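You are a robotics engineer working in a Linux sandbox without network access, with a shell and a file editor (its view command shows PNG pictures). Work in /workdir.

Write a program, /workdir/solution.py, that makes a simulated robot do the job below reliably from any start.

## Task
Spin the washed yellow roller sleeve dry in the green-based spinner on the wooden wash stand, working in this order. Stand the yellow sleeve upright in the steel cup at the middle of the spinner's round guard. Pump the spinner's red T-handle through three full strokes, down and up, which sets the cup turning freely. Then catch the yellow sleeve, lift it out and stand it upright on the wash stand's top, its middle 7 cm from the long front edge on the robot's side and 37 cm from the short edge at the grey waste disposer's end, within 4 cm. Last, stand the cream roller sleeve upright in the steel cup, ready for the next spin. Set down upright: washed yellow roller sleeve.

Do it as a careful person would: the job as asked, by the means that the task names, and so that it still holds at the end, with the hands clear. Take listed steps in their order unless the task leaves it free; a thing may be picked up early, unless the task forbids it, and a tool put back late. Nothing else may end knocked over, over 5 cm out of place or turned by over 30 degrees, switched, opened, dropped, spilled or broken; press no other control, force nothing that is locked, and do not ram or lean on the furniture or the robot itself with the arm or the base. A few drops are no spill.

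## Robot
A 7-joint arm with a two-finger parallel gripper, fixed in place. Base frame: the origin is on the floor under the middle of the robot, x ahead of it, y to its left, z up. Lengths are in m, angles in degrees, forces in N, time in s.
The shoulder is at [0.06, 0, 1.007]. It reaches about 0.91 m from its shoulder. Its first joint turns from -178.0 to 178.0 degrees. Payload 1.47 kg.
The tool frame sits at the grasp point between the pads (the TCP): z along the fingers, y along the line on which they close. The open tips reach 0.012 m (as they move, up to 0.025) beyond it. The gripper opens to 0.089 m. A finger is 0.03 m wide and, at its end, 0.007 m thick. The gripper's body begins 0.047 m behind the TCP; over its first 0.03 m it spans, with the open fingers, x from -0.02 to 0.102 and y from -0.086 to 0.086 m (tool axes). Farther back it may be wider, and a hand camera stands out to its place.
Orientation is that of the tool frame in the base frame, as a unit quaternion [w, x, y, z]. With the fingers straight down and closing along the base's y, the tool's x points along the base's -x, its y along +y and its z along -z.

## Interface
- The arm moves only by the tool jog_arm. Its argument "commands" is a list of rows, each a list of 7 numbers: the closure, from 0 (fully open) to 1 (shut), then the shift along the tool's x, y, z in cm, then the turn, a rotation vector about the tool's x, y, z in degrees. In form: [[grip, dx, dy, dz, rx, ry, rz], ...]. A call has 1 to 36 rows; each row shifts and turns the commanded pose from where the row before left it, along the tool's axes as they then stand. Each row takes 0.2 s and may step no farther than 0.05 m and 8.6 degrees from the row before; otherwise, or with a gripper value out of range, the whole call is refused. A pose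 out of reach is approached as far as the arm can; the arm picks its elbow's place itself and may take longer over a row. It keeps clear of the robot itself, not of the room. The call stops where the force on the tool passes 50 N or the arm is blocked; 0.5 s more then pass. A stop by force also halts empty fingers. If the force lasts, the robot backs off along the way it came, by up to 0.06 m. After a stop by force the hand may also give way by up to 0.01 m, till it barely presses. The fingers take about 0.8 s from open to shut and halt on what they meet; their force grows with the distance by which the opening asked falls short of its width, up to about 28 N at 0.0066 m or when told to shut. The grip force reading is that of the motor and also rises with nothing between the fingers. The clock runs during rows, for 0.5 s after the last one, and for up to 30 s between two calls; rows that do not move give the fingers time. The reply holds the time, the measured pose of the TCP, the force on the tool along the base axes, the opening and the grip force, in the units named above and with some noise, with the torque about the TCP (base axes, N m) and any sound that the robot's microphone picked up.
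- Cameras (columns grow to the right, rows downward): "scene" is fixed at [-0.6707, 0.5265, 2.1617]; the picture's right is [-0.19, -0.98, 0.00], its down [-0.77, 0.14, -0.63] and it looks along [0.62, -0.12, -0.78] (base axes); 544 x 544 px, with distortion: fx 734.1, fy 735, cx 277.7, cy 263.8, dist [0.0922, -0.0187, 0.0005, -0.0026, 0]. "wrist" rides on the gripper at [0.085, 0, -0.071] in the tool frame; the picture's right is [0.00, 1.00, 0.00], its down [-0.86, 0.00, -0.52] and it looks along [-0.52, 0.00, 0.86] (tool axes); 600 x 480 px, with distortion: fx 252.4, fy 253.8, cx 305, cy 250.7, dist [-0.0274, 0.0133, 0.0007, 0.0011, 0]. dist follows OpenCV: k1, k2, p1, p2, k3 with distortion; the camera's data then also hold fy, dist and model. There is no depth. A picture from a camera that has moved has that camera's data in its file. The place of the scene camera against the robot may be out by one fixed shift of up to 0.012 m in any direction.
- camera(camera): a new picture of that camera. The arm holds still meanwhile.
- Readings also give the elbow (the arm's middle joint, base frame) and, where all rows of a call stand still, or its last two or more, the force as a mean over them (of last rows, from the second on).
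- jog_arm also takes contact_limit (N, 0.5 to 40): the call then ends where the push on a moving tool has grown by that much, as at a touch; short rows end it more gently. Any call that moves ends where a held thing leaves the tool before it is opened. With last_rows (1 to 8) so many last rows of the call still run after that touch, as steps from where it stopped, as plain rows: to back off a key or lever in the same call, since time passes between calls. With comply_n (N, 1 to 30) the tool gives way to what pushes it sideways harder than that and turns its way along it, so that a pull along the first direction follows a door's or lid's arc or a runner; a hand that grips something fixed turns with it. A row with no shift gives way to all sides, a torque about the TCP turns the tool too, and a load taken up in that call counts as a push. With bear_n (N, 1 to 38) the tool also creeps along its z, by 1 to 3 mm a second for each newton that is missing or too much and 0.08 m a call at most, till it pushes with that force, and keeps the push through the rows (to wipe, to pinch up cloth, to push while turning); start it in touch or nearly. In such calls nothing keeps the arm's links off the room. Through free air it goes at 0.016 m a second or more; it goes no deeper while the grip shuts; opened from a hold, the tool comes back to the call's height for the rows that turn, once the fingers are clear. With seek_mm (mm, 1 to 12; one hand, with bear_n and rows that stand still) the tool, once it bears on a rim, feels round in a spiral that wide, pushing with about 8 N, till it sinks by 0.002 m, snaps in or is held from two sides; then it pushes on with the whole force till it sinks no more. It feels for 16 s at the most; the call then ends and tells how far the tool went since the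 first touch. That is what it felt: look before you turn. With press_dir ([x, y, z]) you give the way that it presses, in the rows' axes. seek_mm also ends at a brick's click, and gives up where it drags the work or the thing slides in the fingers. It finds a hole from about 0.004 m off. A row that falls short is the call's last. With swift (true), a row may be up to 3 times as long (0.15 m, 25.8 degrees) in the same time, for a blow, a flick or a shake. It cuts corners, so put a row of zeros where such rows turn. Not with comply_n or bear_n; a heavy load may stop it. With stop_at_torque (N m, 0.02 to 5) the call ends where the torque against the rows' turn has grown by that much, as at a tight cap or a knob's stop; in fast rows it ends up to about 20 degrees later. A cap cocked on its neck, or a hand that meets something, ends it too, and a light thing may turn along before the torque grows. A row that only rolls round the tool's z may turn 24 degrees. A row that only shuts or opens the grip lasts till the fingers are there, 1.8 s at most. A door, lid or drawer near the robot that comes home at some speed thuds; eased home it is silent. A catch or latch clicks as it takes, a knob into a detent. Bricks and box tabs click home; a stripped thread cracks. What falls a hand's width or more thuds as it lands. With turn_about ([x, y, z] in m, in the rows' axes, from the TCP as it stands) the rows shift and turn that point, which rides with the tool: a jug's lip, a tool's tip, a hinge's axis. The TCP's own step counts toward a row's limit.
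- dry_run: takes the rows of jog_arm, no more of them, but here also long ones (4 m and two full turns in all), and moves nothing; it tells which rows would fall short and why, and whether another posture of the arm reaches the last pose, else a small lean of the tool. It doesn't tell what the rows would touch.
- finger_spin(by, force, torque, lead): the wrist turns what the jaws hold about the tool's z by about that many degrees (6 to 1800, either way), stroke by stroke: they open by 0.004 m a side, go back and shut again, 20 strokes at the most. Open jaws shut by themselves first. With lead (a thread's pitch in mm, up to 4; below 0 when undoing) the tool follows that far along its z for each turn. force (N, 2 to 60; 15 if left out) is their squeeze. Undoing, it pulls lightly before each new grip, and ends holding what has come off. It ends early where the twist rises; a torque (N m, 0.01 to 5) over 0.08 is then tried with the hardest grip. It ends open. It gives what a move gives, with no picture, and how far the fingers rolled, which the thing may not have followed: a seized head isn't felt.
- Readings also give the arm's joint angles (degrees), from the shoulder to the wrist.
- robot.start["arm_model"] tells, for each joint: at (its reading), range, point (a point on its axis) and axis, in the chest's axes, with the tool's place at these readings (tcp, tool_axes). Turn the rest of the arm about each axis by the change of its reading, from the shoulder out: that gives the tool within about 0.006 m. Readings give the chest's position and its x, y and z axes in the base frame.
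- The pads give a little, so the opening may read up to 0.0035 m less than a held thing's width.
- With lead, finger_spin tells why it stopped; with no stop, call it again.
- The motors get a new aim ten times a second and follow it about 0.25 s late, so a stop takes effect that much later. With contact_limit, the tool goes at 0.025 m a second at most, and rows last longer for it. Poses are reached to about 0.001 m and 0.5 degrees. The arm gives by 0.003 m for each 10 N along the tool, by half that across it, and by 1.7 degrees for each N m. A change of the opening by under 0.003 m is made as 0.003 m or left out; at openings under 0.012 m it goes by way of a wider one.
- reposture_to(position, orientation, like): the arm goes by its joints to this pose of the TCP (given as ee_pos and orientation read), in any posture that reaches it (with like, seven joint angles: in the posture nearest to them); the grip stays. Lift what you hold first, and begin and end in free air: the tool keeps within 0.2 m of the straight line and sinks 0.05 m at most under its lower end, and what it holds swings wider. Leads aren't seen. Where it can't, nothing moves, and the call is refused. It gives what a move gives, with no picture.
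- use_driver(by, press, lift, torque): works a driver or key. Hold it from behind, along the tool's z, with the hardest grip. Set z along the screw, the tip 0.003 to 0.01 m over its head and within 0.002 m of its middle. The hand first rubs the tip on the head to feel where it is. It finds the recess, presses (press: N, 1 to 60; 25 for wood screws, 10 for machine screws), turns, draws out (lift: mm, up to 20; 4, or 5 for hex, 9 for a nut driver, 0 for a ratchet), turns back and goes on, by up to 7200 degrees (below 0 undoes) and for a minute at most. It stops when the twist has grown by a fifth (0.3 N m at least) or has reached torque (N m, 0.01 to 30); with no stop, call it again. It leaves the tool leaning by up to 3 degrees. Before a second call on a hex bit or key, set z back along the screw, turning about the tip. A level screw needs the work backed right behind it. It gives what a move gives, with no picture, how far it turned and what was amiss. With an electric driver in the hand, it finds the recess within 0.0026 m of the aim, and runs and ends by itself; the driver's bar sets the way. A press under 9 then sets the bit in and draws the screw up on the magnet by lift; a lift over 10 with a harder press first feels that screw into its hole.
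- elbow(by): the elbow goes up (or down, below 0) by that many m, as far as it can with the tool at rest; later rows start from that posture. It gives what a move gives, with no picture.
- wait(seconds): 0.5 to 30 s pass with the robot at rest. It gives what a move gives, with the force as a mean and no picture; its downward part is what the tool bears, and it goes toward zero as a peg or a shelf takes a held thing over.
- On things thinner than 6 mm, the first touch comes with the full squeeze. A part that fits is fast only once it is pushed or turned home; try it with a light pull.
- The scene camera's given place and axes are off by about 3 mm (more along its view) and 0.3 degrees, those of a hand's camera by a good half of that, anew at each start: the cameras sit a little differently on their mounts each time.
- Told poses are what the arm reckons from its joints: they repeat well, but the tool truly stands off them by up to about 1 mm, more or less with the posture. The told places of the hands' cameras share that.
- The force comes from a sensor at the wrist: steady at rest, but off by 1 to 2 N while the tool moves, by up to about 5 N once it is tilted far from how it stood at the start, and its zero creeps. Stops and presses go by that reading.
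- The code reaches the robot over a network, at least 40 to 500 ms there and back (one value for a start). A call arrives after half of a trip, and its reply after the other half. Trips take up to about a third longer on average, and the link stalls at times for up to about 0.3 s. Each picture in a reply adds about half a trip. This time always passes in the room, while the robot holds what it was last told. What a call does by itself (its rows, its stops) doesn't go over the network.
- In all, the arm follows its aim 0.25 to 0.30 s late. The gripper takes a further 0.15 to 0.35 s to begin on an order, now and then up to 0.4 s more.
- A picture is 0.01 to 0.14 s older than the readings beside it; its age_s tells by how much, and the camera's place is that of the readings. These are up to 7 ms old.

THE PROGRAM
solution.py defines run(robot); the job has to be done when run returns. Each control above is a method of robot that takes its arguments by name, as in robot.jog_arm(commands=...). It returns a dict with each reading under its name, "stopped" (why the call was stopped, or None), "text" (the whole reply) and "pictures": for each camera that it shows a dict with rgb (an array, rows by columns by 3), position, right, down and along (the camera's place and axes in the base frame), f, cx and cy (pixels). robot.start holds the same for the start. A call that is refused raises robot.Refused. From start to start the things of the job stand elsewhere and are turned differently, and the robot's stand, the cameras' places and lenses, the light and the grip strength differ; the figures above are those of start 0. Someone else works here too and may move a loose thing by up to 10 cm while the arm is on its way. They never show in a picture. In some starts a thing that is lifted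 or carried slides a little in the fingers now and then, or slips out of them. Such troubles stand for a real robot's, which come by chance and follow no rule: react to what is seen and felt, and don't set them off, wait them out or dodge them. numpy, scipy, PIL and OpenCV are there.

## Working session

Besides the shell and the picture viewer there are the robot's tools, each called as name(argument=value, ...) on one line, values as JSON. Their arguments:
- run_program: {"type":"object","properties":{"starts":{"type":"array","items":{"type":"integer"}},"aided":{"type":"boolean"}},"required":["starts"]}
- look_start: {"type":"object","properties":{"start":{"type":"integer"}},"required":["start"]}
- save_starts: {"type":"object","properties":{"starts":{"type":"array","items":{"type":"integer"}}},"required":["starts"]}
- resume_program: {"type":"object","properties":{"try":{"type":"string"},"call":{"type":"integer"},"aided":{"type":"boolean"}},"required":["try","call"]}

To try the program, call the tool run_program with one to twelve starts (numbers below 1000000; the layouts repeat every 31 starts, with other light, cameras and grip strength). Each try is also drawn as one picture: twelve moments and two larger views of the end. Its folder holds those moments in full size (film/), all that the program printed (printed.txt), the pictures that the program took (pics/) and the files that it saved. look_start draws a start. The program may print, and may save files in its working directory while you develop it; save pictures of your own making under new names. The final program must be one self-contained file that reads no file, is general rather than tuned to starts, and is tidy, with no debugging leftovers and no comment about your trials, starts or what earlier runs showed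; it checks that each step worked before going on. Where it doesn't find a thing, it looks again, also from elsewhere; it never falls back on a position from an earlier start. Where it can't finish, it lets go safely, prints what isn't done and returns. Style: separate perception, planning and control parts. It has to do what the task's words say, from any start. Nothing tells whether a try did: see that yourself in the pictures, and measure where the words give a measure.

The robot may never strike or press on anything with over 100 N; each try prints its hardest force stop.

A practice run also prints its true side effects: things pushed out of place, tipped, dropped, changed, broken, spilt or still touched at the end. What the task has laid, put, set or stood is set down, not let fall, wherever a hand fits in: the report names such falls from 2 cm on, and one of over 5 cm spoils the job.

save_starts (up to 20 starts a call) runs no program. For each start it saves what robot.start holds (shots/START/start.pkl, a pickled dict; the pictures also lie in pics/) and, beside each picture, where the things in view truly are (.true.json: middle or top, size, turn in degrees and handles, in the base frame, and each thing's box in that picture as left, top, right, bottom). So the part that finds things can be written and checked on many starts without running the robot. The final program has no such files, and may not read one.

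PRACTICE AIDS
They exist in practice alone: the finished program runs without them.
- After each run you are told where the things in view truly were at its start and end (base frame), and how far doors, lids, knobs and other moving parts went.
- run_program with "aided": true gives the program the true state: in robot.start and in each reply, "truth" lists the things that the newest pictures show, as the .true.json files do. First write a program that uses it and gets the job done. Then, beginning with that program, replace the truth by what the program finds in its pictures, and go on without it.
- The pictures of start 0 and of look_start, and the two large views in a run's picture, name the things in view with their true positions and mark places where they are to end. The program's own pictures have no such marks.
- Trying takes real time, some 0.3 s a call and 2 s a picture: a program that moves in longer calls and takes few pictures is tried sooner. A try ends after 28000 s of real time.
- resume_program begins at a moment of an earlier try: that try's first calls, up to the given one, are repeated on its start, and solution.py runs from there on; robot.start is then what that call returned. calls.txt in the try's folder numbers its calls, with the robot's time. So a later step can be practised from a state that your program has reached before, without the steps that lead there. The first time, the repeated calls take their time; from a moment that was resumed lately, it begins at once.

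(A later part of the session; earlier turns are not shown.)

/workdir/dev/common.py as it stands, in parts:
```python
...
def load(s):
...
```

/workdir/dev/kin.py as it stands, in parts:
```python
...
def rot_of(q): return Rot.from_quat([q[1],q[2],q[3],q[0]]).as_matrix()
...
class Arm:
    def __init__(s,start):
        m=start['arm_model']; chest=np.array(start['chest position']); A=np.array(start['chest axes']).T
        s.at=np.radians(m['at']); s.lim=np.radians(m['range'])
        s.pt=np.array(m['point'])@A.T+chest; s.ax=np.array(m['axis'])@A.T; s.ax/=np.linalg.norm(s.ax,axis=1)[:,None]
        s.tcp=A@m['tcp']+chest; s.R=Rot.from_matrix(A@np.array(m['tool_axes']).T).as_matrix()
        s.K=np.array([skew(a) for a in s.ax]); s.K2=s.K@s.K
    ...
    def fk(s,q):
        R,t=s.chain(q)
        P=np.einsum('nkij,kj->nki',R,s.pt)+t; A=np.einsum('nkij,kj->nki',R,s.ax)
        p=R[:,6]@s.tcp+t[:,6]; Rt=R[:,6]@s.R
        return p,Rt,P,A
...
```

View /workdir/dev/o.png

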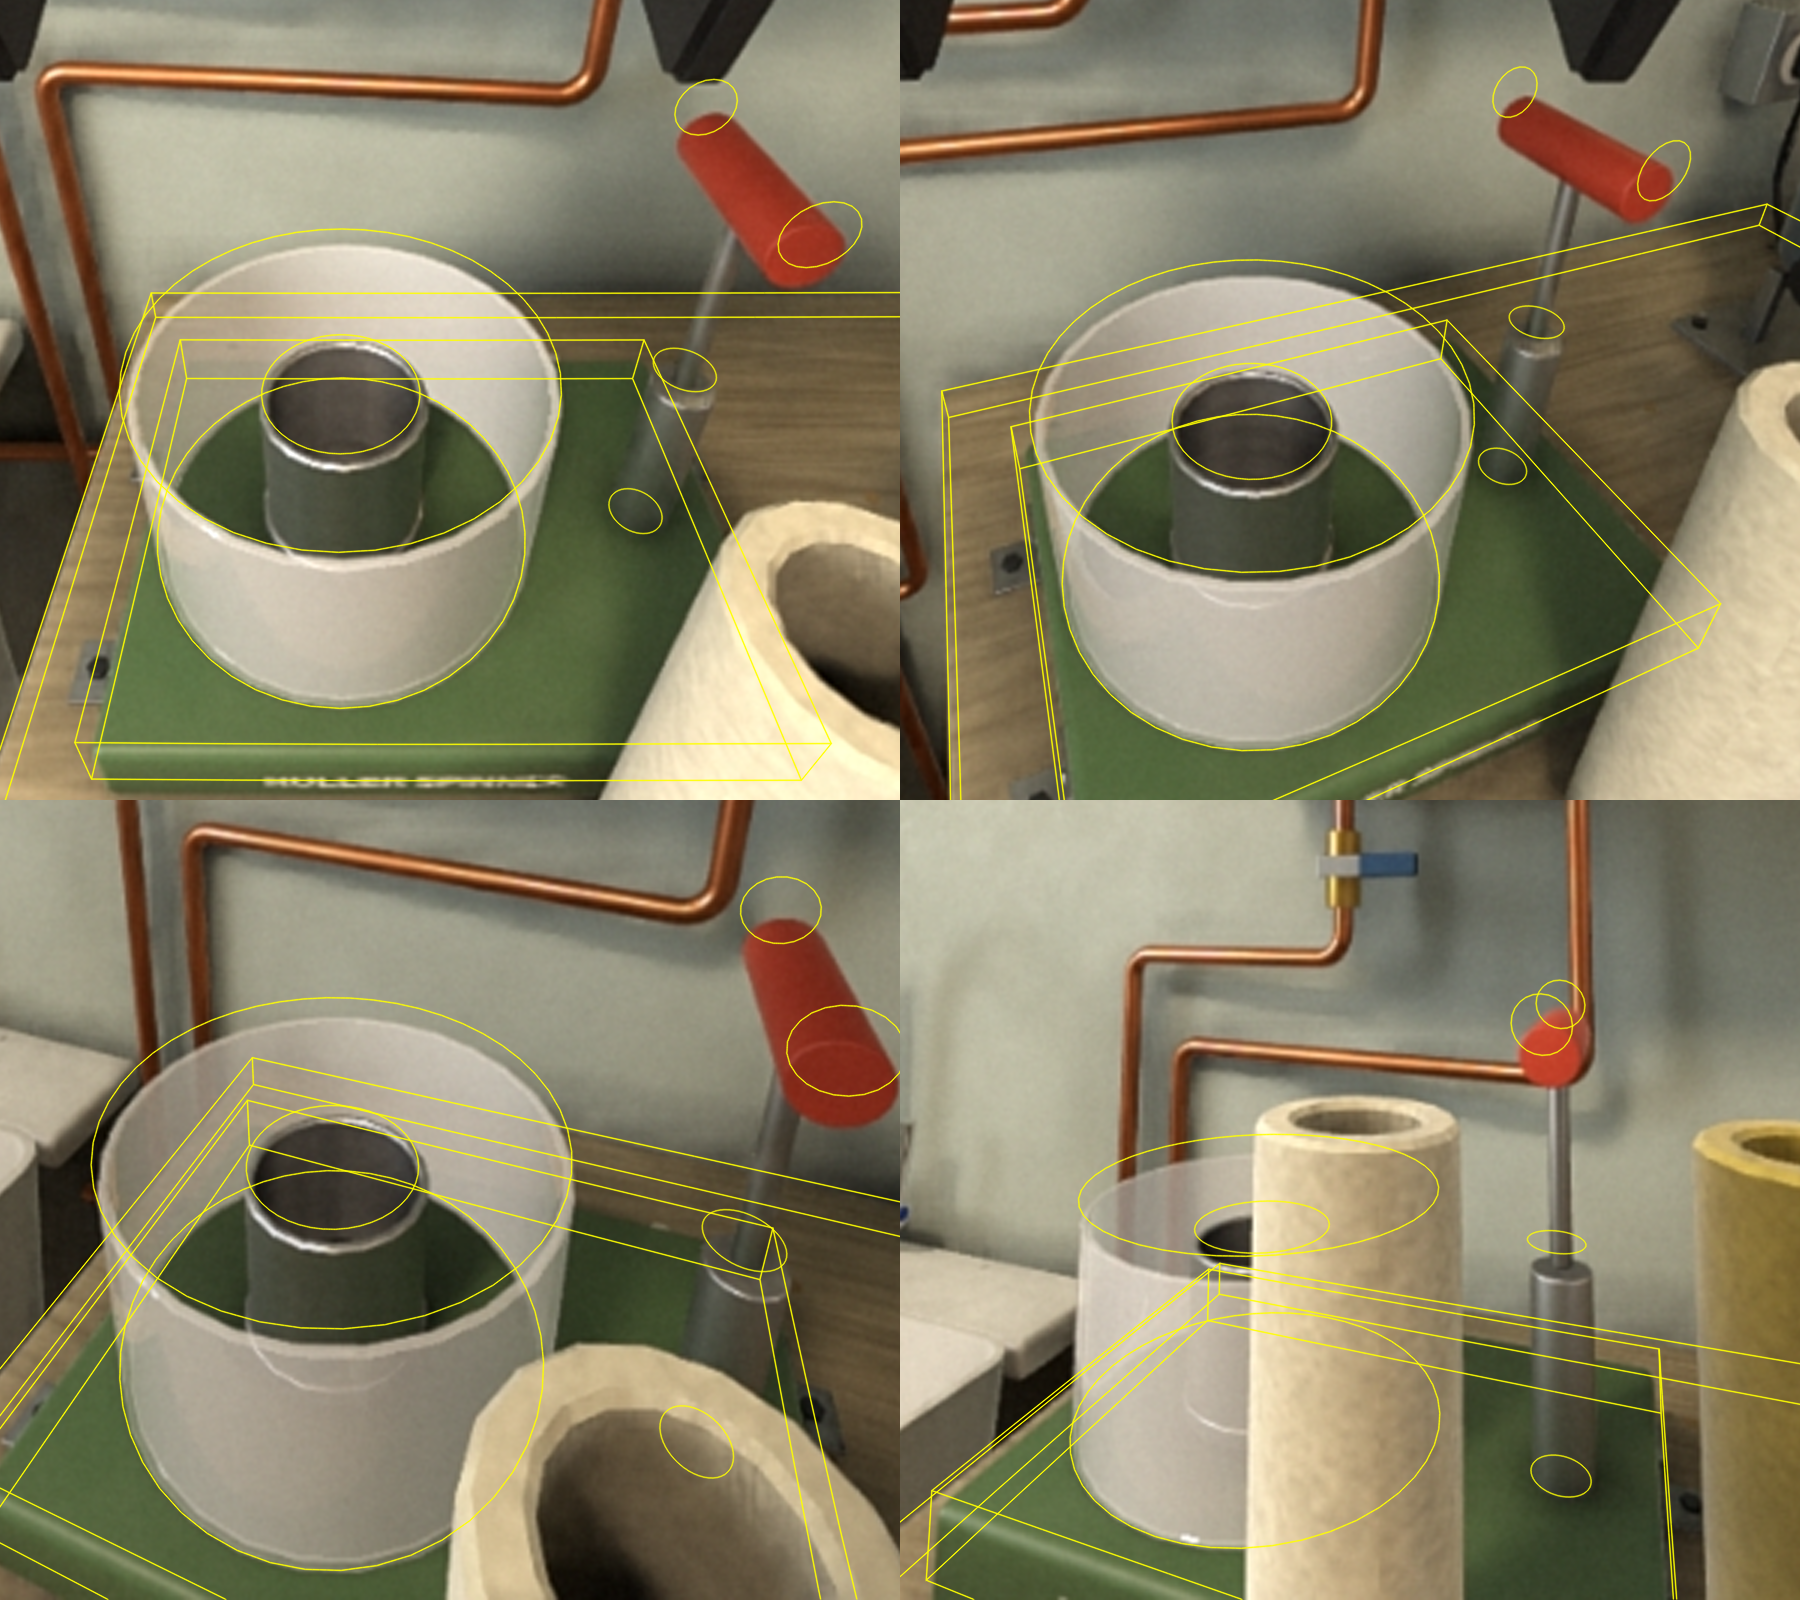

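```bash
mkdir -p /workdir/dev/src; cd /workdir/dev/src
cat > a_head.py <<'E'
"""Spin the yellow roller sleeve dry, stand it on the wash stand and load the cream one.

Lengths are in m and poses are 4 x 4 matrices. Unless a name says otherwise they are in
the wash stand's frame: its origin is on the floor under the middle of the top, x points
to the waste disposer's end, y to the wall and z up.
"""
import cv2
import numpy as np
from scipy.optimize import least_squares
from scipy.spatial.transform import Rotation

# ======================================================================================
# Measures of the things, and geometry
# ======================================================================================

TOP_Z = 0.9
TOP_HALF = np.array([0.4, 0.2])
GOAL = np.array([TOP_HALF[0] - 0.37, 0.07 - TOP_HALF[1]])

BASE_X, BASE_Y, BASE_Z = (-0.345, -0.065), (-0.125, 0.085), 0.94
CUP = np.array([-0.25, -0.02])
CUP_RADIUS, CUP_FLOOR_Z, CUP_RIM_Z = 0.036, 0.952, 1.022
GUARD_RADIUS, GUARD_Z = 0.092, 1.04
HANDLE = np.array([-0.1, -0.02, 1.131])
HANDLE_RADIUS, HANDLE_HALF, STROKE = 0.012, 0.045, 0.08
BARREL_RADIUS, BARREL_Z = 0.013, 1.03
DISPOSER = np.array([0.24, -0.02])
SLEEVE_RADIUS, SLEEVE_BORE, SLEEVE_HEIGHT = 0.027, 0.019, 0.228

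OPEN_GAP = 0.089


class Unfinished(Exception):
    """A step of the job cannot be done."""


def pose(axes, place):
    """Poses from axes (..., 3, 3) and places (..., 3)."""
    shape = np.broadcast_shapes(np.shape(axes)[:-2], np.shape(place)[:-1])
    result = np.zeros(shape + (4, 4))
    result[..., :3, :3], result[..., :3, 3], result[..., 3, 3] = axes, place, 1
    return result


def turn(vector):
    """Rotation matrices from rotation vectors (..., 3)."""
    vector = np.asarray(vector, float)
    return Rotation.from_rotvec(vector.reshape(-1, 3)).as_matrix().reshape(vector.shape + (3,))


def turn_between(a, b):
    """Rotation vectors, in the axes of poses a, that turn a into b."""
    relative = np.swapaxes(a[..., :3, :3], -1, -2) @ b[..., :3, :3]
    return Rotation.from_matrix(relative.reshape(-1, 3, 3)).as_rotvec().reshape(relative.shape[:-1])


def blend(a, b, share):
    """The poses a share of the straight way from a to b."""
    share = np.asarray(share, float)[..., None]
    return pose(a[..., :3, :3] @ turn(turn_between(a, b) * share),
                a[..., :3, 3] + (b[..., :3, 3] - a[..., :3, 3]) * share)


def shifted(poses, by):
    return pose(poses[..., :3, :3], poses[..., :3, 3] + by)


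def carry(frame, points):
    """Points given in a frame, in that frame's parent."""
    return points @ frame[:3, :3].T + frame[:3, 3]


def vectors(x, y, z):
    return np.stack(np.broadcast_arrays(x, y, z), -1).astype(float)


def floor_frame(x, y, yaw):
    return pose(turn([0, 0, yaw]), [x, y, 0])


E
cat > c_plan.py <<'E'
# ======================================================================================
# Planning
# ======================================================================================

def box(x, y, z):
    """An upright solid: middle (3), half sizes (3) and the radius of its upright edges."""
    return [np.mean(x), np.mean(y), np.mean(z), np.ptp(x) / 2, np.ptp(y) / 2, np.ptp(z) / 2, 0]


def post(middle, radius, z):
    return [middle[0], middle[1], np.mean(z), 0, 0, np.ptp(z) / 2, radius]


def distance(points, solids, radius=0.0, half_height=0.0):
    """From points, or from upright cylinders around them, to the nearest solid."""
    x, y, z = np.moveaxis(points.astype(np.float32), -1, 0).copy()
    least = np.full(x.shape, 9, np.float32)
    for cx, cy, cz, hx, hy, hz, round_off in np.asarray(solids, np.float32):
        dx, dy = np.maximum(np.abs(x - cx) - hx, 0), np.maximum(np.abs(y - cy) - hy, 0)
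        flat = np.maximum(np.sqrt(dx * dx + dy * dy) - (round_off + np.float32(radius)), 0)
        tall = np.maximum(np.abs(z - cz) - (hz + np.float32(half_height)), 0)
        np.minimum(least, flat * flat + tall * tall, out=least)
    return np.sqrt(least)


def sleeve_solid(place, foot_z=TOP_Z):
    return post(place, 0.03, (foot_z, foot_z + SLEEVE_HEIGHT))


HANDLE_SOLID = box(HANDLE[0] + np.array([-1, 1]) * HANDLE_RADIUS,
                   HANDLE[1] + np.array([-1, 1]) * HANDLE_HALF,
                   HANDLE[2] + np.array([-1, 1]) * HANDLE_RADIUS)
PLUNGER = [HANDLE_SOLID, post(HANDLE, BARREL_RADIUS, (TOP_Z, HANDLE[2]))]
FURNITURE = [
    box((-0.4, 0.4), (-0.2, 0.2), (0, TOP_Z + 0.015)),           # stand, with the tools on it
    box(BASE_X, BASE_Y, (TOP_Z, BASE_Z)),
    post(CUP, GUARD_RADIUS + 0.001, (TOP_Z, GUARD_Z)),
    post(DISPOSER, 0.1, (TOP_Z, 1.18)),
    box((0.1, 0.2), (-0.045, 0.005), (0.97, 1.03)),              # the disposer's outlet
    box((-0.355, -0.045), (-0.058, 0.22), (1.337, 1.8)),         # water heater
    box((-0.285, -0.07), (-0.08, 0), (1.38, 1.44)),              # its controls
    box((-2, 2), (0.15, 1), (0, 3)),                             # wall and pipes
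    box((0.39, 2), (-2, 1), (0, 3)),                             # side wall and door frame
    box((-1.2, -0.46), (-0.45, 0.2), (0, 0.92)),                 # sink
    box((-0.9, -0.55), (-0.1, 0.2), (0, 1.3)),                   # tap
]

# The robot's own stand, mast and head, in its base frame.
ROBOT_BODY = [post((-0.11, 0.175), 0.035, (0.7, 1.55)), box((-0.14, -0.02), (0.07, 0.28), (1.48, 1.6)),
              box((-0.16, 0.165), (-0.13, 0.235), (0, 0.745)), post((0.06, 0), 0.055, (0.7, 0.95))]

# The arm's links with all joints at zero, from the shoulder: joint, two ends and radius.
LINKS = [(0, (0, -0.075, 0), (0, 0.075, 0), 0.053),
         (1, (0, 0.07, 0.03), (0, 0, 0.17), 0.052),
         (2, (0, 0, 0.17), (0.04, -0.06, 0.28), 0.05),
         (2, (0.0525, -0.07, 0.293), (0.0525, 0.075, 0.293), 0.052),
         (3, (0.0525, 0.075, 0.293), (-0.025, 0.06, 0.36), 0.047),
         (3, (-0.025, 0.06, 0.36), (-0.025, 0, 0.43), 0.047),
         (4, (-0.025, 0, 0.43), (-0.025, -0.055, 0.58), 0.043),
         (4, (-0.025, -0.055, 0.6355), (-0.025, 0.025, 0.6355), 0.045),
         (5, (-0.025, 0, 0.6355), (-0.101, 0, 0.6355), 0.047),
         (5, (-0.101, 0, 0.6355), (-0.101, 0, 0.68), 0.041)]
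HAND_HULL = np.array([(0, -0.045, -0.005, 0.025), (0, 0.045, -0.005, 0.025), (0, -0.05, -0.06, 0.038),
                      (0, 0.05, -0.06, 0.038), (-0.005, 0, -0.11, 0.055), (0, 0, -0.16, 0.043),
                      (0.085, 0, -0.085, 0.025)])


def hand_spheres(gap):
    """The hand as spheres (x, y, z, radius) in the tool frame."""
    spheres = [(0, 0, -0.15, 0.042), (0, 0, -0.185, 0.042), (0, 0, -0.22, 0.042),
               (-0.04, 0, -0.095, 0.02), (-0.04, 0, -0.115, 0.02),
               (0.088, 0, -0.083, 0.021), (0.065, 0, -0.102, 0.01), (0.048, 0, -0.115, 0.01)]
    tip = 0.025 - 0.013 * (gap / OPEN_GAP) ** 2 - 0.006
    for side in (-1, 1):
        y = side * gap / 2
        spheres += [(x, y + side * 0.004, z, 0.008) for x in (-0.009, 0.009) for z in (tip, tip - 0.022)]
        spheres += [(0, y + side * 0.014, -0.04, 0.018), (0, y + side * 0.02, -0.06, 0.02),
                    (0, side * 0.055, -0.085, 0.015), (0, side * 0.015, -0.125, 0.037)]
        spheres += [(0, side * y, -0.069, 0.023) for y in (0.012, 0.035)]
        spheres += [(0, side * y, -0.095, 0.03) for y in (0.01, 0.028)]
    return np.array(spheres)


def step_count(starts, ends, length, angle):
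    far = np.linalg.norm(ends[..., :3, 3] - starts[..., :3, 3], axis=-1).max()
    wide = np.linalg.norm(turn_between(starts, ends), axis=-1).max()
    return int(max(1, np.ceil(far / length), np.ceil(wide / angle)))


def hand_room(starts, ends, gap, solids, foot=None):
    """The least room on straight moves, for the hand and for a sleeve whose foot it carries."""
    shares = np.linspace(0, 1, step_count(starts, ends, 0.02, 0.15) + 1)
    poses = blend(starts[:, None], ends[:, None], shares)
    axes, places = poses[..., :3, :3], poses[..., :3, 3]
    spheres = hand_spheres(gap)
    middles = spheres[:, :3] @ np.swapaxes(axes, -1, -2) + places[..., None, :]
    room = (distance(middles, solids) - spheres[:, 3]).min((1, 2))
    if foot is not None:
        middles = axes @ foot + places + [0, 0, SLEEVE_HEIGHT / 2]
        room = np.minimum(room, distance(middles, solids, 0.03, SLEEVE_HEIGHT / 2).min(1))
    return room


class Arm:
    """The arm's kinematics and bulk, in the base frame, for many postures (n, 7) at once."""

    def __init__(self, start):
        model = start["arm_model"]
        chest = pose(np.array(start["chest axes"]).T, start["chest position"])
        self.at, self.limits = np.radians(model["at"]), np.radians(model["range"])
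        self.points = carry(chest, np.array(model["point"]))
        axes = np.array(model["axis"]) @ chest[:3, :3].T
        self.axes = axes / np.linalg.norm(axes, axis=1, keepdims=True)
        self.cross = np.cross(np.eye(3), self.axes[:, None])
        tool_axes = Rotation.from_matrix(np.array(model["tool_axes"]).T).as_matrix()
        self.tool = chest @ pose(tool_axes, model["tcp"])

        upright = np.linalg.inv(self.links(np.zeros((1, 7)))[0])
        spheres = [(link, *carry(upright[link], self.points[0] + middle), radius)
                   for link, a, b, radius in LINKS
                   for middle in np.linspace(a, b, int(np.linalg.norm(np.subtract(a, b)) / 0.055) + 2)]
        spheres += [(6, *carry(self.tool, sphere[:3]), sphere[3]) for sphere in HAND_HULL]
        spheres = np.array(spheres)
        self.link, self.middles, self.radii = spheres[:, 0].astype(int), spheres[:, 1:4], spheres[:, 4]
        self.pairs = np.nonzero(self.link[None] - np.maximum(self.link[:, None], 1) >= 3)

    def links(self, joints):
        """How each link has moved from where it stood at the model's readings."""
        change = (joints - self.at)[..., None, None]
        axes = np.eye(3) + np.sin(change) * self.cross + (1 - np.cos(change)) * (self.cross @ self.cross)
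        moves = pose(axes, self.points - np.einsum("nkij,kj->nki", axes, self.points))
        for k in range(1, 7):
            moves[:, k] = moves[:, k - 1] @ moves[:, k]
        return moves

    def track(self, joints, goals):
        """The smallest joint step that takes the tool to nearby goals, as jogging does."""
        for _ in range(2):
            moves = self.links(joints)
            tool = moves[:, 6] @ self.tool
            axes = np.einsum("nkij,kj->nki", moves[..., :3, :3], self.axes)
            points = np.einsum("nkij,kj->nki", moves[..., :3, :3], self.points) + moves[..., :3, 3]
            effect = np.concatenate([np.cross(axes, tool[:, None, :3, 3] - points), axes], 2)
            twist = np.cross(tool[:, :3, :3], goals[:, :3, :3], axis=1).sum(2) / 2
            error = np.concatenate([goals[:, :3, 3] - tool[:, :3, 3], twist], 1)
            gram = np.swapaxes(effect, 1, 2) @ effect + 2e-5 * np.eye(6)
            joints = joints + (effect @ np.linalg.solve(gram, error[..., None]))[..., 0]
        return joints, np.linalg.norm(error[:, :3], axis=1)

    def spheres(self, joints):
        moves = self.links(joints)[:, self.link]
        return np.einsum("nkij,kj->nki", moves[..., :3, :3], self.middles) + moves[..., :3, 3]

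    def own_room(self, middles):
        """The least room between the arm's parts, and between them and the robot's body."""
        a, b = self.pairs
        middles = middles.astype(np.float32)
        square = (middles ** 2).sum(2)
        apart = square[:, a] + square[:, b] - 2 * (middles @ np.swapaxes(middles, 1, 2))[:, a, b]
        moving = self.link >= 2
        return np.minimum((np.sqrt(np.abs(apart)) - self.radii[a] - self.radii[b]).min(1),
                          (distance(middles[:, moving], ROBOT_BODY) - self.radii[moving]).min(1))


class Planner:
    """Finds straight tool moves that the arm can follow with room to spare.

    Moves are graded: 1 means all the room that is wished for, 0 a touch or a joint's limit.
    """
    ARM_ROOM, HAND_ROOM, OWN_ROOM, JOINT_ROOM = 0.04, 0.035, 0.025, np.radians(14)
    GOOD, USABLE, BATCH, ROUNDS = 0.8, 0.35, 250, 14

    def __init__(self, arm):
        self.arm = arm
        self.random = np.random.default_rng(0)

    def follow(self, joints, starts, ends, stand, solids):
        """The postures at the end of straight moves, and the grades of these moves for the arm."""
        arm, joints = self.arm, joints.copy()
        grades = np.ones(len(joints))
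        to_stand, links = np.linalg.inv(stand), arm.link < 6
        far = np.linalg.norm(ends[:, :3, 3] - starts[:, :3, 3], axis=1)
        wide = np.linalg.norm(turn_between(starts, ends), axis=1)
        steps = np.ceil(np.maximum(np.maximum(far / 0.03, wide / 0.13), 1))
        for step in range(1, int(steps.max()) + 1):
            live = np.nonzero((grades > 0.1) & (steps >= step))[0]
            if not len(live):
                break
            moved, miss = arm.track(joints[live], stand @ blend(starts[live], ends[live], step / steps[live]))
            middles = arm.spheres(moved)
            room = distance(carry(to_stand, middles[:, links]), solids) - arm.radii[links]
            to_limit = np.minimum(moved - arm.limits[:, 0], arm.limits[:, 1] - moved)
            pace = np.abs(moved - joints[live]).max(1)
            grades[live] = np.min([grades[live], room.min(1) / self.ARM_ROOM,
                                   arm.own_room(middles) / self.OWN_ROOM, to_limit.min(1) / self.JOINT_ROOM,
                                   (0.55 - pace) / 0.25, 2 - miss / 0.01], 0)
            joints[live] = moved
        return joints, grades

    def travel(self, joints, starts, ends, stand, solids):
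        """As follow, for the empty hand in free air."""
        joints, grades = self.follow(joints, starts, ends, stand, solids)
        live = np.nonzero(grades > 0.1)[0]
        if len(live):
            room = hand_room(starts[live], ends[live], OPEN_GAP, solids)
            ends_room = [hand_room(poses[live], poses[live], OPEN_GAP, solids) for poses in (starts, ends)]
            wished = np.clip(np.minimum(*ends_room), 0.012, self.HAND_ROOM)
            grades[live] = np.minimum(grades[live], room / wished)
        return joints, grades

    def grade_routes(self, joints, routes, stand, solids):
        """The arm's grades for routes (n, k, 4, 4) that it stands at the beginning of."""
        joints, grades = joints.copy(), np.ones(len(routes))
        for leg in range(routes.shape[1] - 1):
            live = np.nonzero(grades > 0.1)[0]
            if len(live):
                joints[live], got = self.follow(joints[live], routes[live, leg], routes[live, leg + 1],
                                                stand, solids)
                grades[live] = np.minimum(grades[live], got)
        return joints, grades

    def plan(self, joints, tool, routes, merits, stand, solids):
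        """Chooses one of the routes and a way to its beginning: the way's poses and the route.

        The way grows as a tree of random moves, since these also shift the arm's posture.
        """
        random, count = self.random, self.BATCH
        postures, poses, ways = joints[None], tool[None], [[]]
        grades, costs = np.ones(1), np.zeros(1)
        weights = np.exp(6 * (merits - merits.max()))
        best = (-np.inf, 0, None, None)
        for round_ in range(self.ROUNDS):
            picks = random.choice(len(routes), count, p=weights / weights.sum())
            nodes = random.integers(len(poses), size=count)
            arrived, grade = self.travel(postures[nodes], poses[nodes], routes[picks, 0], stand, solids)
            grade = np.minimum(grade, grades[nodes])
            live = grade > self.USABLE
            grade[live] = np.minimum(grade[live],
                                     self.grade_routes(arrived[live], routes[picks[live]], stand, solids)[1])
            cost = costs[nodes] + np.linalg.norm(arrived - postures[nodes], axis=1)
            score = np.minimum(grade, merits[picks]) + 0.3 * (grade + merits[picks]) - 0.015 * cost
            k = np.argmax(np.where(grade > self.USABLE, score, -np.inf))
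            if grade[k] > self.USABLE and score[k] > best[0]:
                best = (score[k], min(grade[k], merits[picks[k]] / merits.max()), ways[nodes[k]], routes[picks[k]])
            if best[1] > self.GOOD - 0.03 * round_:
                break

            nodes = random.integers(len(poses), size=count)
            vias = blend(poses[nodes], routes[picks, 0], random.uniform(0, 0.9, count))
            vias[:, :3, :3] = vias[:, :3, :3] @ turn(random.normal(0, [0.45, 0.45, 1.0], (count, 3)))
            vias[:, :3, 3] += random.normal(0, 0.1, (count, 3))
            vias[:, 2, 3] = np.maximum(vias[:, 2, 3], 1.1)
            arrived, grade = self.travel(postures[nodes], poses[nodes], vias, stand, solids)
            grade = np.minimum(grade, grades[nodes])
            keep = np.nonzero(grade > min(0.8 - 0.03 * round_, 0.9 * grade.max()))[0]
            costs = np.append(costs, costs[nodes[keep]] + 1
                              + np.linalg.norm(arrived - postures[nodes], axis=1)[keep])
            ways += [ways[nodes[k]] + [vias[k]] for k in keep]
            postures, poses = np.concatenate([postures, arrived[keep]]), np.concatenate([poses, vias[keep]])
            grades = np.append(grades, grade[keep])
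        self.info = (round_, best[1], merits.max())
        if best[3] is None:
            raise Unfinished("the arm has no clear way")
        return best[2], best[3]


def side_axes(pitch, yaw, camera_side=-1):
    """Tool axes that point at the wall, down by pitch and turned by yaw; camera below or above."""
    pitch, yaw = np.broadcast_arrays(np.radians(pitch), np.radians(yaw))
    ahead, up = vectors(-np.sin(yaw), np.cos(yaw), 0), np.array([0, 0, 1])
    z = ahead * np.cos(pitch)[..., None] - up * np.sin(pitch)[..., None]
    x = (ahead * np.sin(pitch)[..., None] + up * np.cos(pitch)[..., None]) * np.asarray(camera_side)[..., None]
    return np.stack([x, np.cross(z, x), z], -1)


GRIP_PITCH, GRIP_HEIGHT, GRIP_GAP = 25, 0.195, 0.042
FOOT_IN_HAND = side_axes(GRIP_PITCH, 0).T @ [0, 0.006, -GRIP_HEIGHT]
CROSSING_Z, OVER_CUP_Z = GUARD_Z + 0.022, CUP_RIM_Z + 0.016


def holding(foot, yaw):
    """The tool's pose when it holds an upright sleeve whose foot is there."""
    axes = side_axes(GRIP_PITCH, yaw)
    return pose(axes, foot - axes @ FOOT_IN_HAND)


def backed_off(poses, back, up):
    ahead = poses[..., :3, 2] * [1, 1, 0]
    ahead = ahead / np.linalg.norm(ahead, axis=-1, keepdims=True)
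    return shifted(poses, vectors(0, 0, up) - ahead * np.asarray(back)[..., None])


def best_of(legs, merits, count):
    order = np.argsort(-merits)[:count]
    return legs[order], merits[order]


def table_ends(random, place, solids):
    """Ways to a sleeve on the top: poses before it, at it and with it lifted; and their merits."""
    count = 500
    yaw = random.uniform(-85, 85, count)
    at = holding(np.array([*place, TOP_Z]), yaw)
    before = backed_off(at, random.uniform(0.07, 0.11, count), random.uniform(0.01, 0.09, count))
    lifted = shifted(at, vectors(0, 0, random.uniform(0.02, 0.24, count)))
    room = np.minimum(hand_room(before, at, OPEN_GAP, solids), hand_room(at, lifted, GRIP_GAP, solids))
    room = np.minimum(room, hand_room(lifted, lifted, GRIP_GAP, solids, FOOT_IN_HAND))
    merits = np.minimum(room / 0.03, 1) - 0.1 * (yaw / 85) ** 2
    keep = merits > merits.max() - 0.4
    return np.stack([before, at, lifted], 1)[keep], merits[keep]


def cup_ends(random, solids):
    """Ways to a sleeve in the cup: poses before it, at it, above and beside; and their merits."""
    count = 500
    yaw = random.uniform(-60, 60, count)
    at = holding(np.array([*CUP, CUP_FLOOR_Z]), yaw)
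    before = backed_off(at, random.uniform(0.07, 0.12, count), random.uniform(0.02, 0.08, count))
    above = shifted(at, [0, 0, OVER_CUP_Z - CUP_FLOOR_Z])
    beside = backed_off(above, random.uniform(0.02, 0.04, count), CROSSING_Z - OVER_CUP_Z)
    room = np.min([hand_room(before, at, OPEN_GAP, solids), hand_room(at, above, GRIP_GAP, solids),
                   hand_room(above, beside, GRIP_GAP, solids)], 0)
    merits = np.minimum(room / 0.025, 1) - 0.1 * (yaw / 60) ** 2
    keep = merits > merits.max() - 0.25
    return np.stack([before, at, above, beside], 1)[keep], merits[keep]


def transfer_routes(random, place, solids):
    """Routes that carry a sleeve from its place on the top into the cup, and their merits.

    The poses: before the sleeve, at it, lifted, two on the way, beside the cup, above it,
    in it and backed off. Reversed, a route takes a sleeve from the cup to that place.
    """
    count = 4000
    table, table_merits = table_ends(random, place, solids)
    cup, cup_merits = cup_ends(random, solids)
    a, b = random.integers(len(table), size=count), random.integers(len(cup), size=count)
    lifted, beside = table[a, 2], cup[b, 3]
    outer = blend(beside, lifted, random.uniform(0, 0.4, count))
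    bearing, reach = random.uniform(-1.7, 1.5, count), random.uniform(0.06, 0.17, count)
    outer[:, :3, 3] = beside[:, :3, 3] + vectors(reach * np.sin(bearing), -reach * np.cos(bearing),
                                                 random.uniform(0, 0.02, count))
    via = blend(lifted, outer, random.uniform(0, 1, count))
    via[:, :3, 3] += random.normal(0, 0.05, (count, 3)) * random.uniform(0, 1.5, (count, 1))
    merits = np.minimum(table_merits[a], cup_merits[b])
    live = np.arange(count)
    for start, end in ((outer, beside), (via, outer), (lifted, via)):
        room = hand_room(start[live], end[live], GRIP_GAP, solids, FOOT_IN_HAND)
        merits[live] = np.minimum(merits[live], room / 0.023)
        live = live[merits[live] > merits[live].max() - 0.45]
    routes = np.concatenate([table[a], via[:, None], outer[:, None], cup[b, ::-1]], 1)[live]
    length = np.linalg.norm(np.diff(routes[:, :, :3, 3], axis=1), axis=2).sum(1)
    return best_of(routes, merits[live] - 0.3 * (length - length.min()), 300)


def pump_routes(random, solids):
    """Routes for the handle (before it, at it, pushed down, at it, before it) and their merits."""
    count = 1500
    pitch, tilt = random.uniform(40, 80, count), random.uniform(-10, 25, count)
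    axes = turn(vectors(0, np.radians(tilt), 0)) @ side_axes(pitch, 0, random.choice([-1, 1], count))
    along = random.uniform(-0.012, 0.012, count)
    at = pose(axes, HANDLE + vectors(0, along, 0) - 0.006 * axes[:, :, 2])
    before, down = shifted(at, -0.07 * axes[:, :, 2]), shifted(at, [0, 0, -STROKE])
    room = np.minimum(hand_room(before, at, OPEN_GAP, solids), hand_room(at, down, 2 * HANDLE_RADIUS, solids))
    merits = np.minimum(room / 0.025, 1) - 0.15 * (tilt / 25) ** 2 - 0.05 * (along / 0.012) ** 2
    return best_of(np.stack([before, at, down, at, before], 1), merits, 300)


E
cd ..; cat > tplan.py <<'E'
import sys,time
exec(open('src/a_head.py').read()+open('src/c_plan.py').read())
from common import load
from kin import rot_of
np.set_printoptions(precision=3,suppress=True,linewidth=170)
for s in map(int,sys.argv[1:]):
    d,th,R,c=load(s);stand=pose(R,c);inv=np.linalg.inv(stand)
    ye,cr=[carry(inv,np.array(th[n]['centre']))[:2] for n in ('washed roller sleeve','roller sleeve')]
    arm=Arm(d);P=Planner(arm);q=np.radians(d['joint angles']);T=inv@pose(rot_of(d['orientation']),d['ee_pos'])
    print('start',s,'shoulder',carry(inv,arm.points[0]),'yellow',ye,'cream',cr)
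    fix=FURNITURE+PLUNGER;Y,C,K,G=sleeve_solid(ye),sleeve_solid(cr),sleeve_solid(CUP,CUP_FLOOR_Z),sleeve_solid(GOAL)
    rng=P.random
    def rev(r): return r[0][:,::-1],r[1]
    for name,mk,sol in (('in',lambda:transfer_routes(rng,ye,fix+[C]),fix+[Y,C]),('pump',lambda:pump_routes(rng,FURNITURE+[C,K]),fix+[C,K]),
                        ('out',lambda:rev(transfer_routes(rng,GOAL,fix+[C])),fix+[C,K]),('cream',lambda:transfer_routes(rng,cr,fix+[G]),fix+[C,G])):
        t=time.time();routes,m=mk();t1=time.time()
        try: way,route=P.plan(q,T,routes,m,stand,sol)
        except Unfinished: print('  ',name,'FAIL',len(m),m.max());continue
        t2=time.time()
        qq=q[None];g=1
        for x in way+list(route):
            qq,gg=P.follow(qq,T[None],x[None],stand,sol);T=x;g=min(g,gg[0])
        q=qq[0]
        print('   %-5s n %3d t %.1f %.1f vias %d rounds %d grade %.2f merit %.2f arm %.2f'%(name,len(m),t1-t,t2-t1,len(way),*P.info,g),np.degrees(q).round())
E
export OMP_NUM_THREADS=1 OPENBLAS_NUM_THREADS=1; (python tplan.py 0 1 2 3 > o1.txt 2>&1 &  python tplan.py 4 5 6 7 > o2.txt 2>&1; wait); cat o1.txt o2.txt
```

```text
start 0 shoulder [ 0.103 -0.538  1.007] yellow [ 0.047 -0.156] cream [-0.074 -0.175]
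   in    n  30 t 1.0 2.2 vias 1 rounds 11 grade 0.47 merit 0.94 arm 0.47 [  74.  -23.   18.  122.  -56.   39. -105.]
   pump  n 300 t 0.0 1.3 vias 2 rounds 6 grade 0.64 merit 0.75 arm 0.64 [ 58. -15.   1. 110.  18.  53.  14.]
   out FAIL 16 0.9037662685810055
   cream n 300 t 0.8 1.3 vias 4 rounds 7 grade 0.71 merit 0.94 arm 0.71 [ 75. -17.  20. 123. -65.  41. -93.]
start 1 shoulder [ 0.003 -0.638  1.007] yellow [-0.022 -0.166] cream [-0.143 -0.177]
   in    n  19 t 0.6 1.7 vias 1 rounds 8 grade 0.56 merit 0.81 arm 0.85 [ 60.  -0.  31. 100. -66.  64. -92.]
   pump  n 300 t 0.0 0.3 vias 1 rounds 1 grade 0.82 merit 0.86 arm 1.00 [ 40.  -9.   7. 108.  28.  44.  -3.]
   out   n  37 t 0.5 1.5 vias 2 rounds 7 grade 0.61 merit 0.87 arm 0.97 [  33.  -52.    9.  167.  -18.   -0. -155.]
   cream n 300 t 0.7 0.1 vias 0 rounds 0 grade 0.97 merit 0.95 arm 1.00 [  33.  -19.   34.  124.  -43.   15. -121.]
start 2 shoulder [-0.247 -0.488  1.007] yellow [ 0.021 -0.17 ] cream [-0.276 -0.174]
   in    n 300 t 0.5 0.4 vias 2 rounds 2 grade 0.99 merit 0.90 arm 1.00 [ 22. -54.   3. 149.  62.  44. 110.]
   pump  n 300 t 0.0 0.1 vias 0 rounds 0 grade 0.98 merit 1.00 arm 1.00 [ 44. -41. -21. 136.  10.  39. -26.]
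   out   n 300 t 0.6 0.3 vias 0 rounds 0 grade 0.99 merit 0.89 arm 1.00 [  6. -47. -23. 151.  53.  45.  92.]
   cream n 300 t 0.5 0.1 vias 0 rounds 0 grade 0.96 merit 0.95 arm 1.00 [ 18. -55.   9. 149.  64.  43. 114.]
start 3 shoulder [ 0.152 -0.588  1.007] yellow [-0.008 -0.147] cream [-0.255 -0.161]
   in    n 300 t 0.5 0.2 vias 0 rounds 0 grade 0.94 merit 0.73 arm 0.95 [  60.  -11.   16.  125.  -41.    1. -136.]
   pump  n 300 t 0.0 0.1 vias 0 rounds 0 grade 0.98 merit 1.00 arm 0.99 [  67.    3.   14.   88.  -29.   65. -140.]
   out   n 300 t 0.6 0.2 vias 0 rounds 0 grade 0.86 merit 0.71 arm 0.86 [  51.  -64.   16.  168.  -22.   13. -141.]
   cream n 300 t 0.6 0.4 vias 2 rounds 2 grade 0.80 merit 0.95 arm 0.80 [105.  -3. -10. 107. -68.  43. -97.]
start 4 shoulder [-0.19  -0.67   1.007] yellow [ 0.028 -0.178] cream [-0.171 -0.161]
   in    n  36 t 0.7 0.6 vias 2 rounds 2 grade 0.88 merit 0.91 arm 1.00 [ 22. -14.  -6. 122. -73.  32. -96.]
   pump  n 300 t 0.0 0.3 vias 1 rounds 1 grade 0.92 merit 0.98 arm 0.92 [ 46. -12. -57. 111.  26.  31. -22.]
   out   n  19 t 0.5 0.5 vias 1 rounds 1 grade 0.94 merit 0.91 arm 0.94 [  51.  -75.  -60.  133.  -75.   36. -162.]
   cream n 300 t 0.7 0.1 vias 0 rounds 0 grade 0.98 merit 0.95 arm 1.00 [  63.  -31.  -58.  128.  -73.   10. -131.]
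start 5 shoulder [ 0.003 -0.537  1.007] yellow [-0.021 -0.139] cream [-0.314 -0.173]
   in    n 300 t 0.5 0.3 vias 1 rounds 1 grade 0.99 merit 0.95 arm 1.00 [  93.  -32.  -10.  135.  -71.   33. -104.]
   pump  n 300 t 0.0 0.1 vias 0 rounds 0 grade 1.00 merit 1.00 arm 1.00 [ 104.  -28.  -33.  114.  -32.   59. -145.]
   out   n 300 t 0.6 0.2 vias 0 rounds 0 grade 1.00 merit 0.95 arm 1.00 [ 73. -66.   2. 164. -64.  56. -97.]
   cream n 300 t 0.5 0.1 vias 0 rounds 0 grade 0.97 merit 0.95 arm 1.00 [  83.  -35.   -2.  139.  -65.   28. -107.]
start 6 shoulder [-0.047 -0.588  1.007] yellow [-0.045 -0.173] cream [-0.189 -0.18 ]
   in    n 218 t 0.5 0.1 vias 1 rounds 1 grade 0.78 merit 0.95 arm 0.91 [  71.  -22.    5.  123.  -60.   35. -107.]
   pump  n 300 t 0.0 0.2 vias 0 rounds 0 grade 0.99 merit 1.00 arm 1.00 [  82.  -22.  -24.  117.  -25.   45. -157.]
   out   n 260 t 0.6 0.2 vias 0 rounds 0 grade 0.97 merit 0.94 arm 1.00 [  52.  -62.  -12.  162.  -61.   25. -124.]
   cream n 300 t 0.6 0.1 vias 0 rounds 0 grade 0.97 merit 0.95 arm 1.00 [ 69. -15.  14. 121. -67.  49. -90.]
start 7 shoulder [-0.23  -0.53   1.007] yellow [-0.001 -0.131] cream [-0.159 -0.157]
   in    n  24 t 0.5 2.1 vias 3 rounds 9 grade 0.53 merit 0.95 arm 0.53 [ 54. -64.  25. 150.  66.  38. 131.]
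   pump  n 300 t 0.0 0.4 vias 1 rounds 1 grade 1.00 merit 0.87 arm 1.00 [116. -36. -43. 126.   9.  39. -16.]
   out   n  13 t 0.5 0.5 vias 1 rounds 1 grade 0.93 merit 0.93 arm 1.00 [ 110.  -85.  -37.  157.  -79.   51. -135.]
   cream n 300 t 0.6 0.1 vias 0 rounds 0 grade 0.96 merit 0.95 arm 1.00 [ 140.  -62.  -43.  145.  -65.   28. -149.]
```

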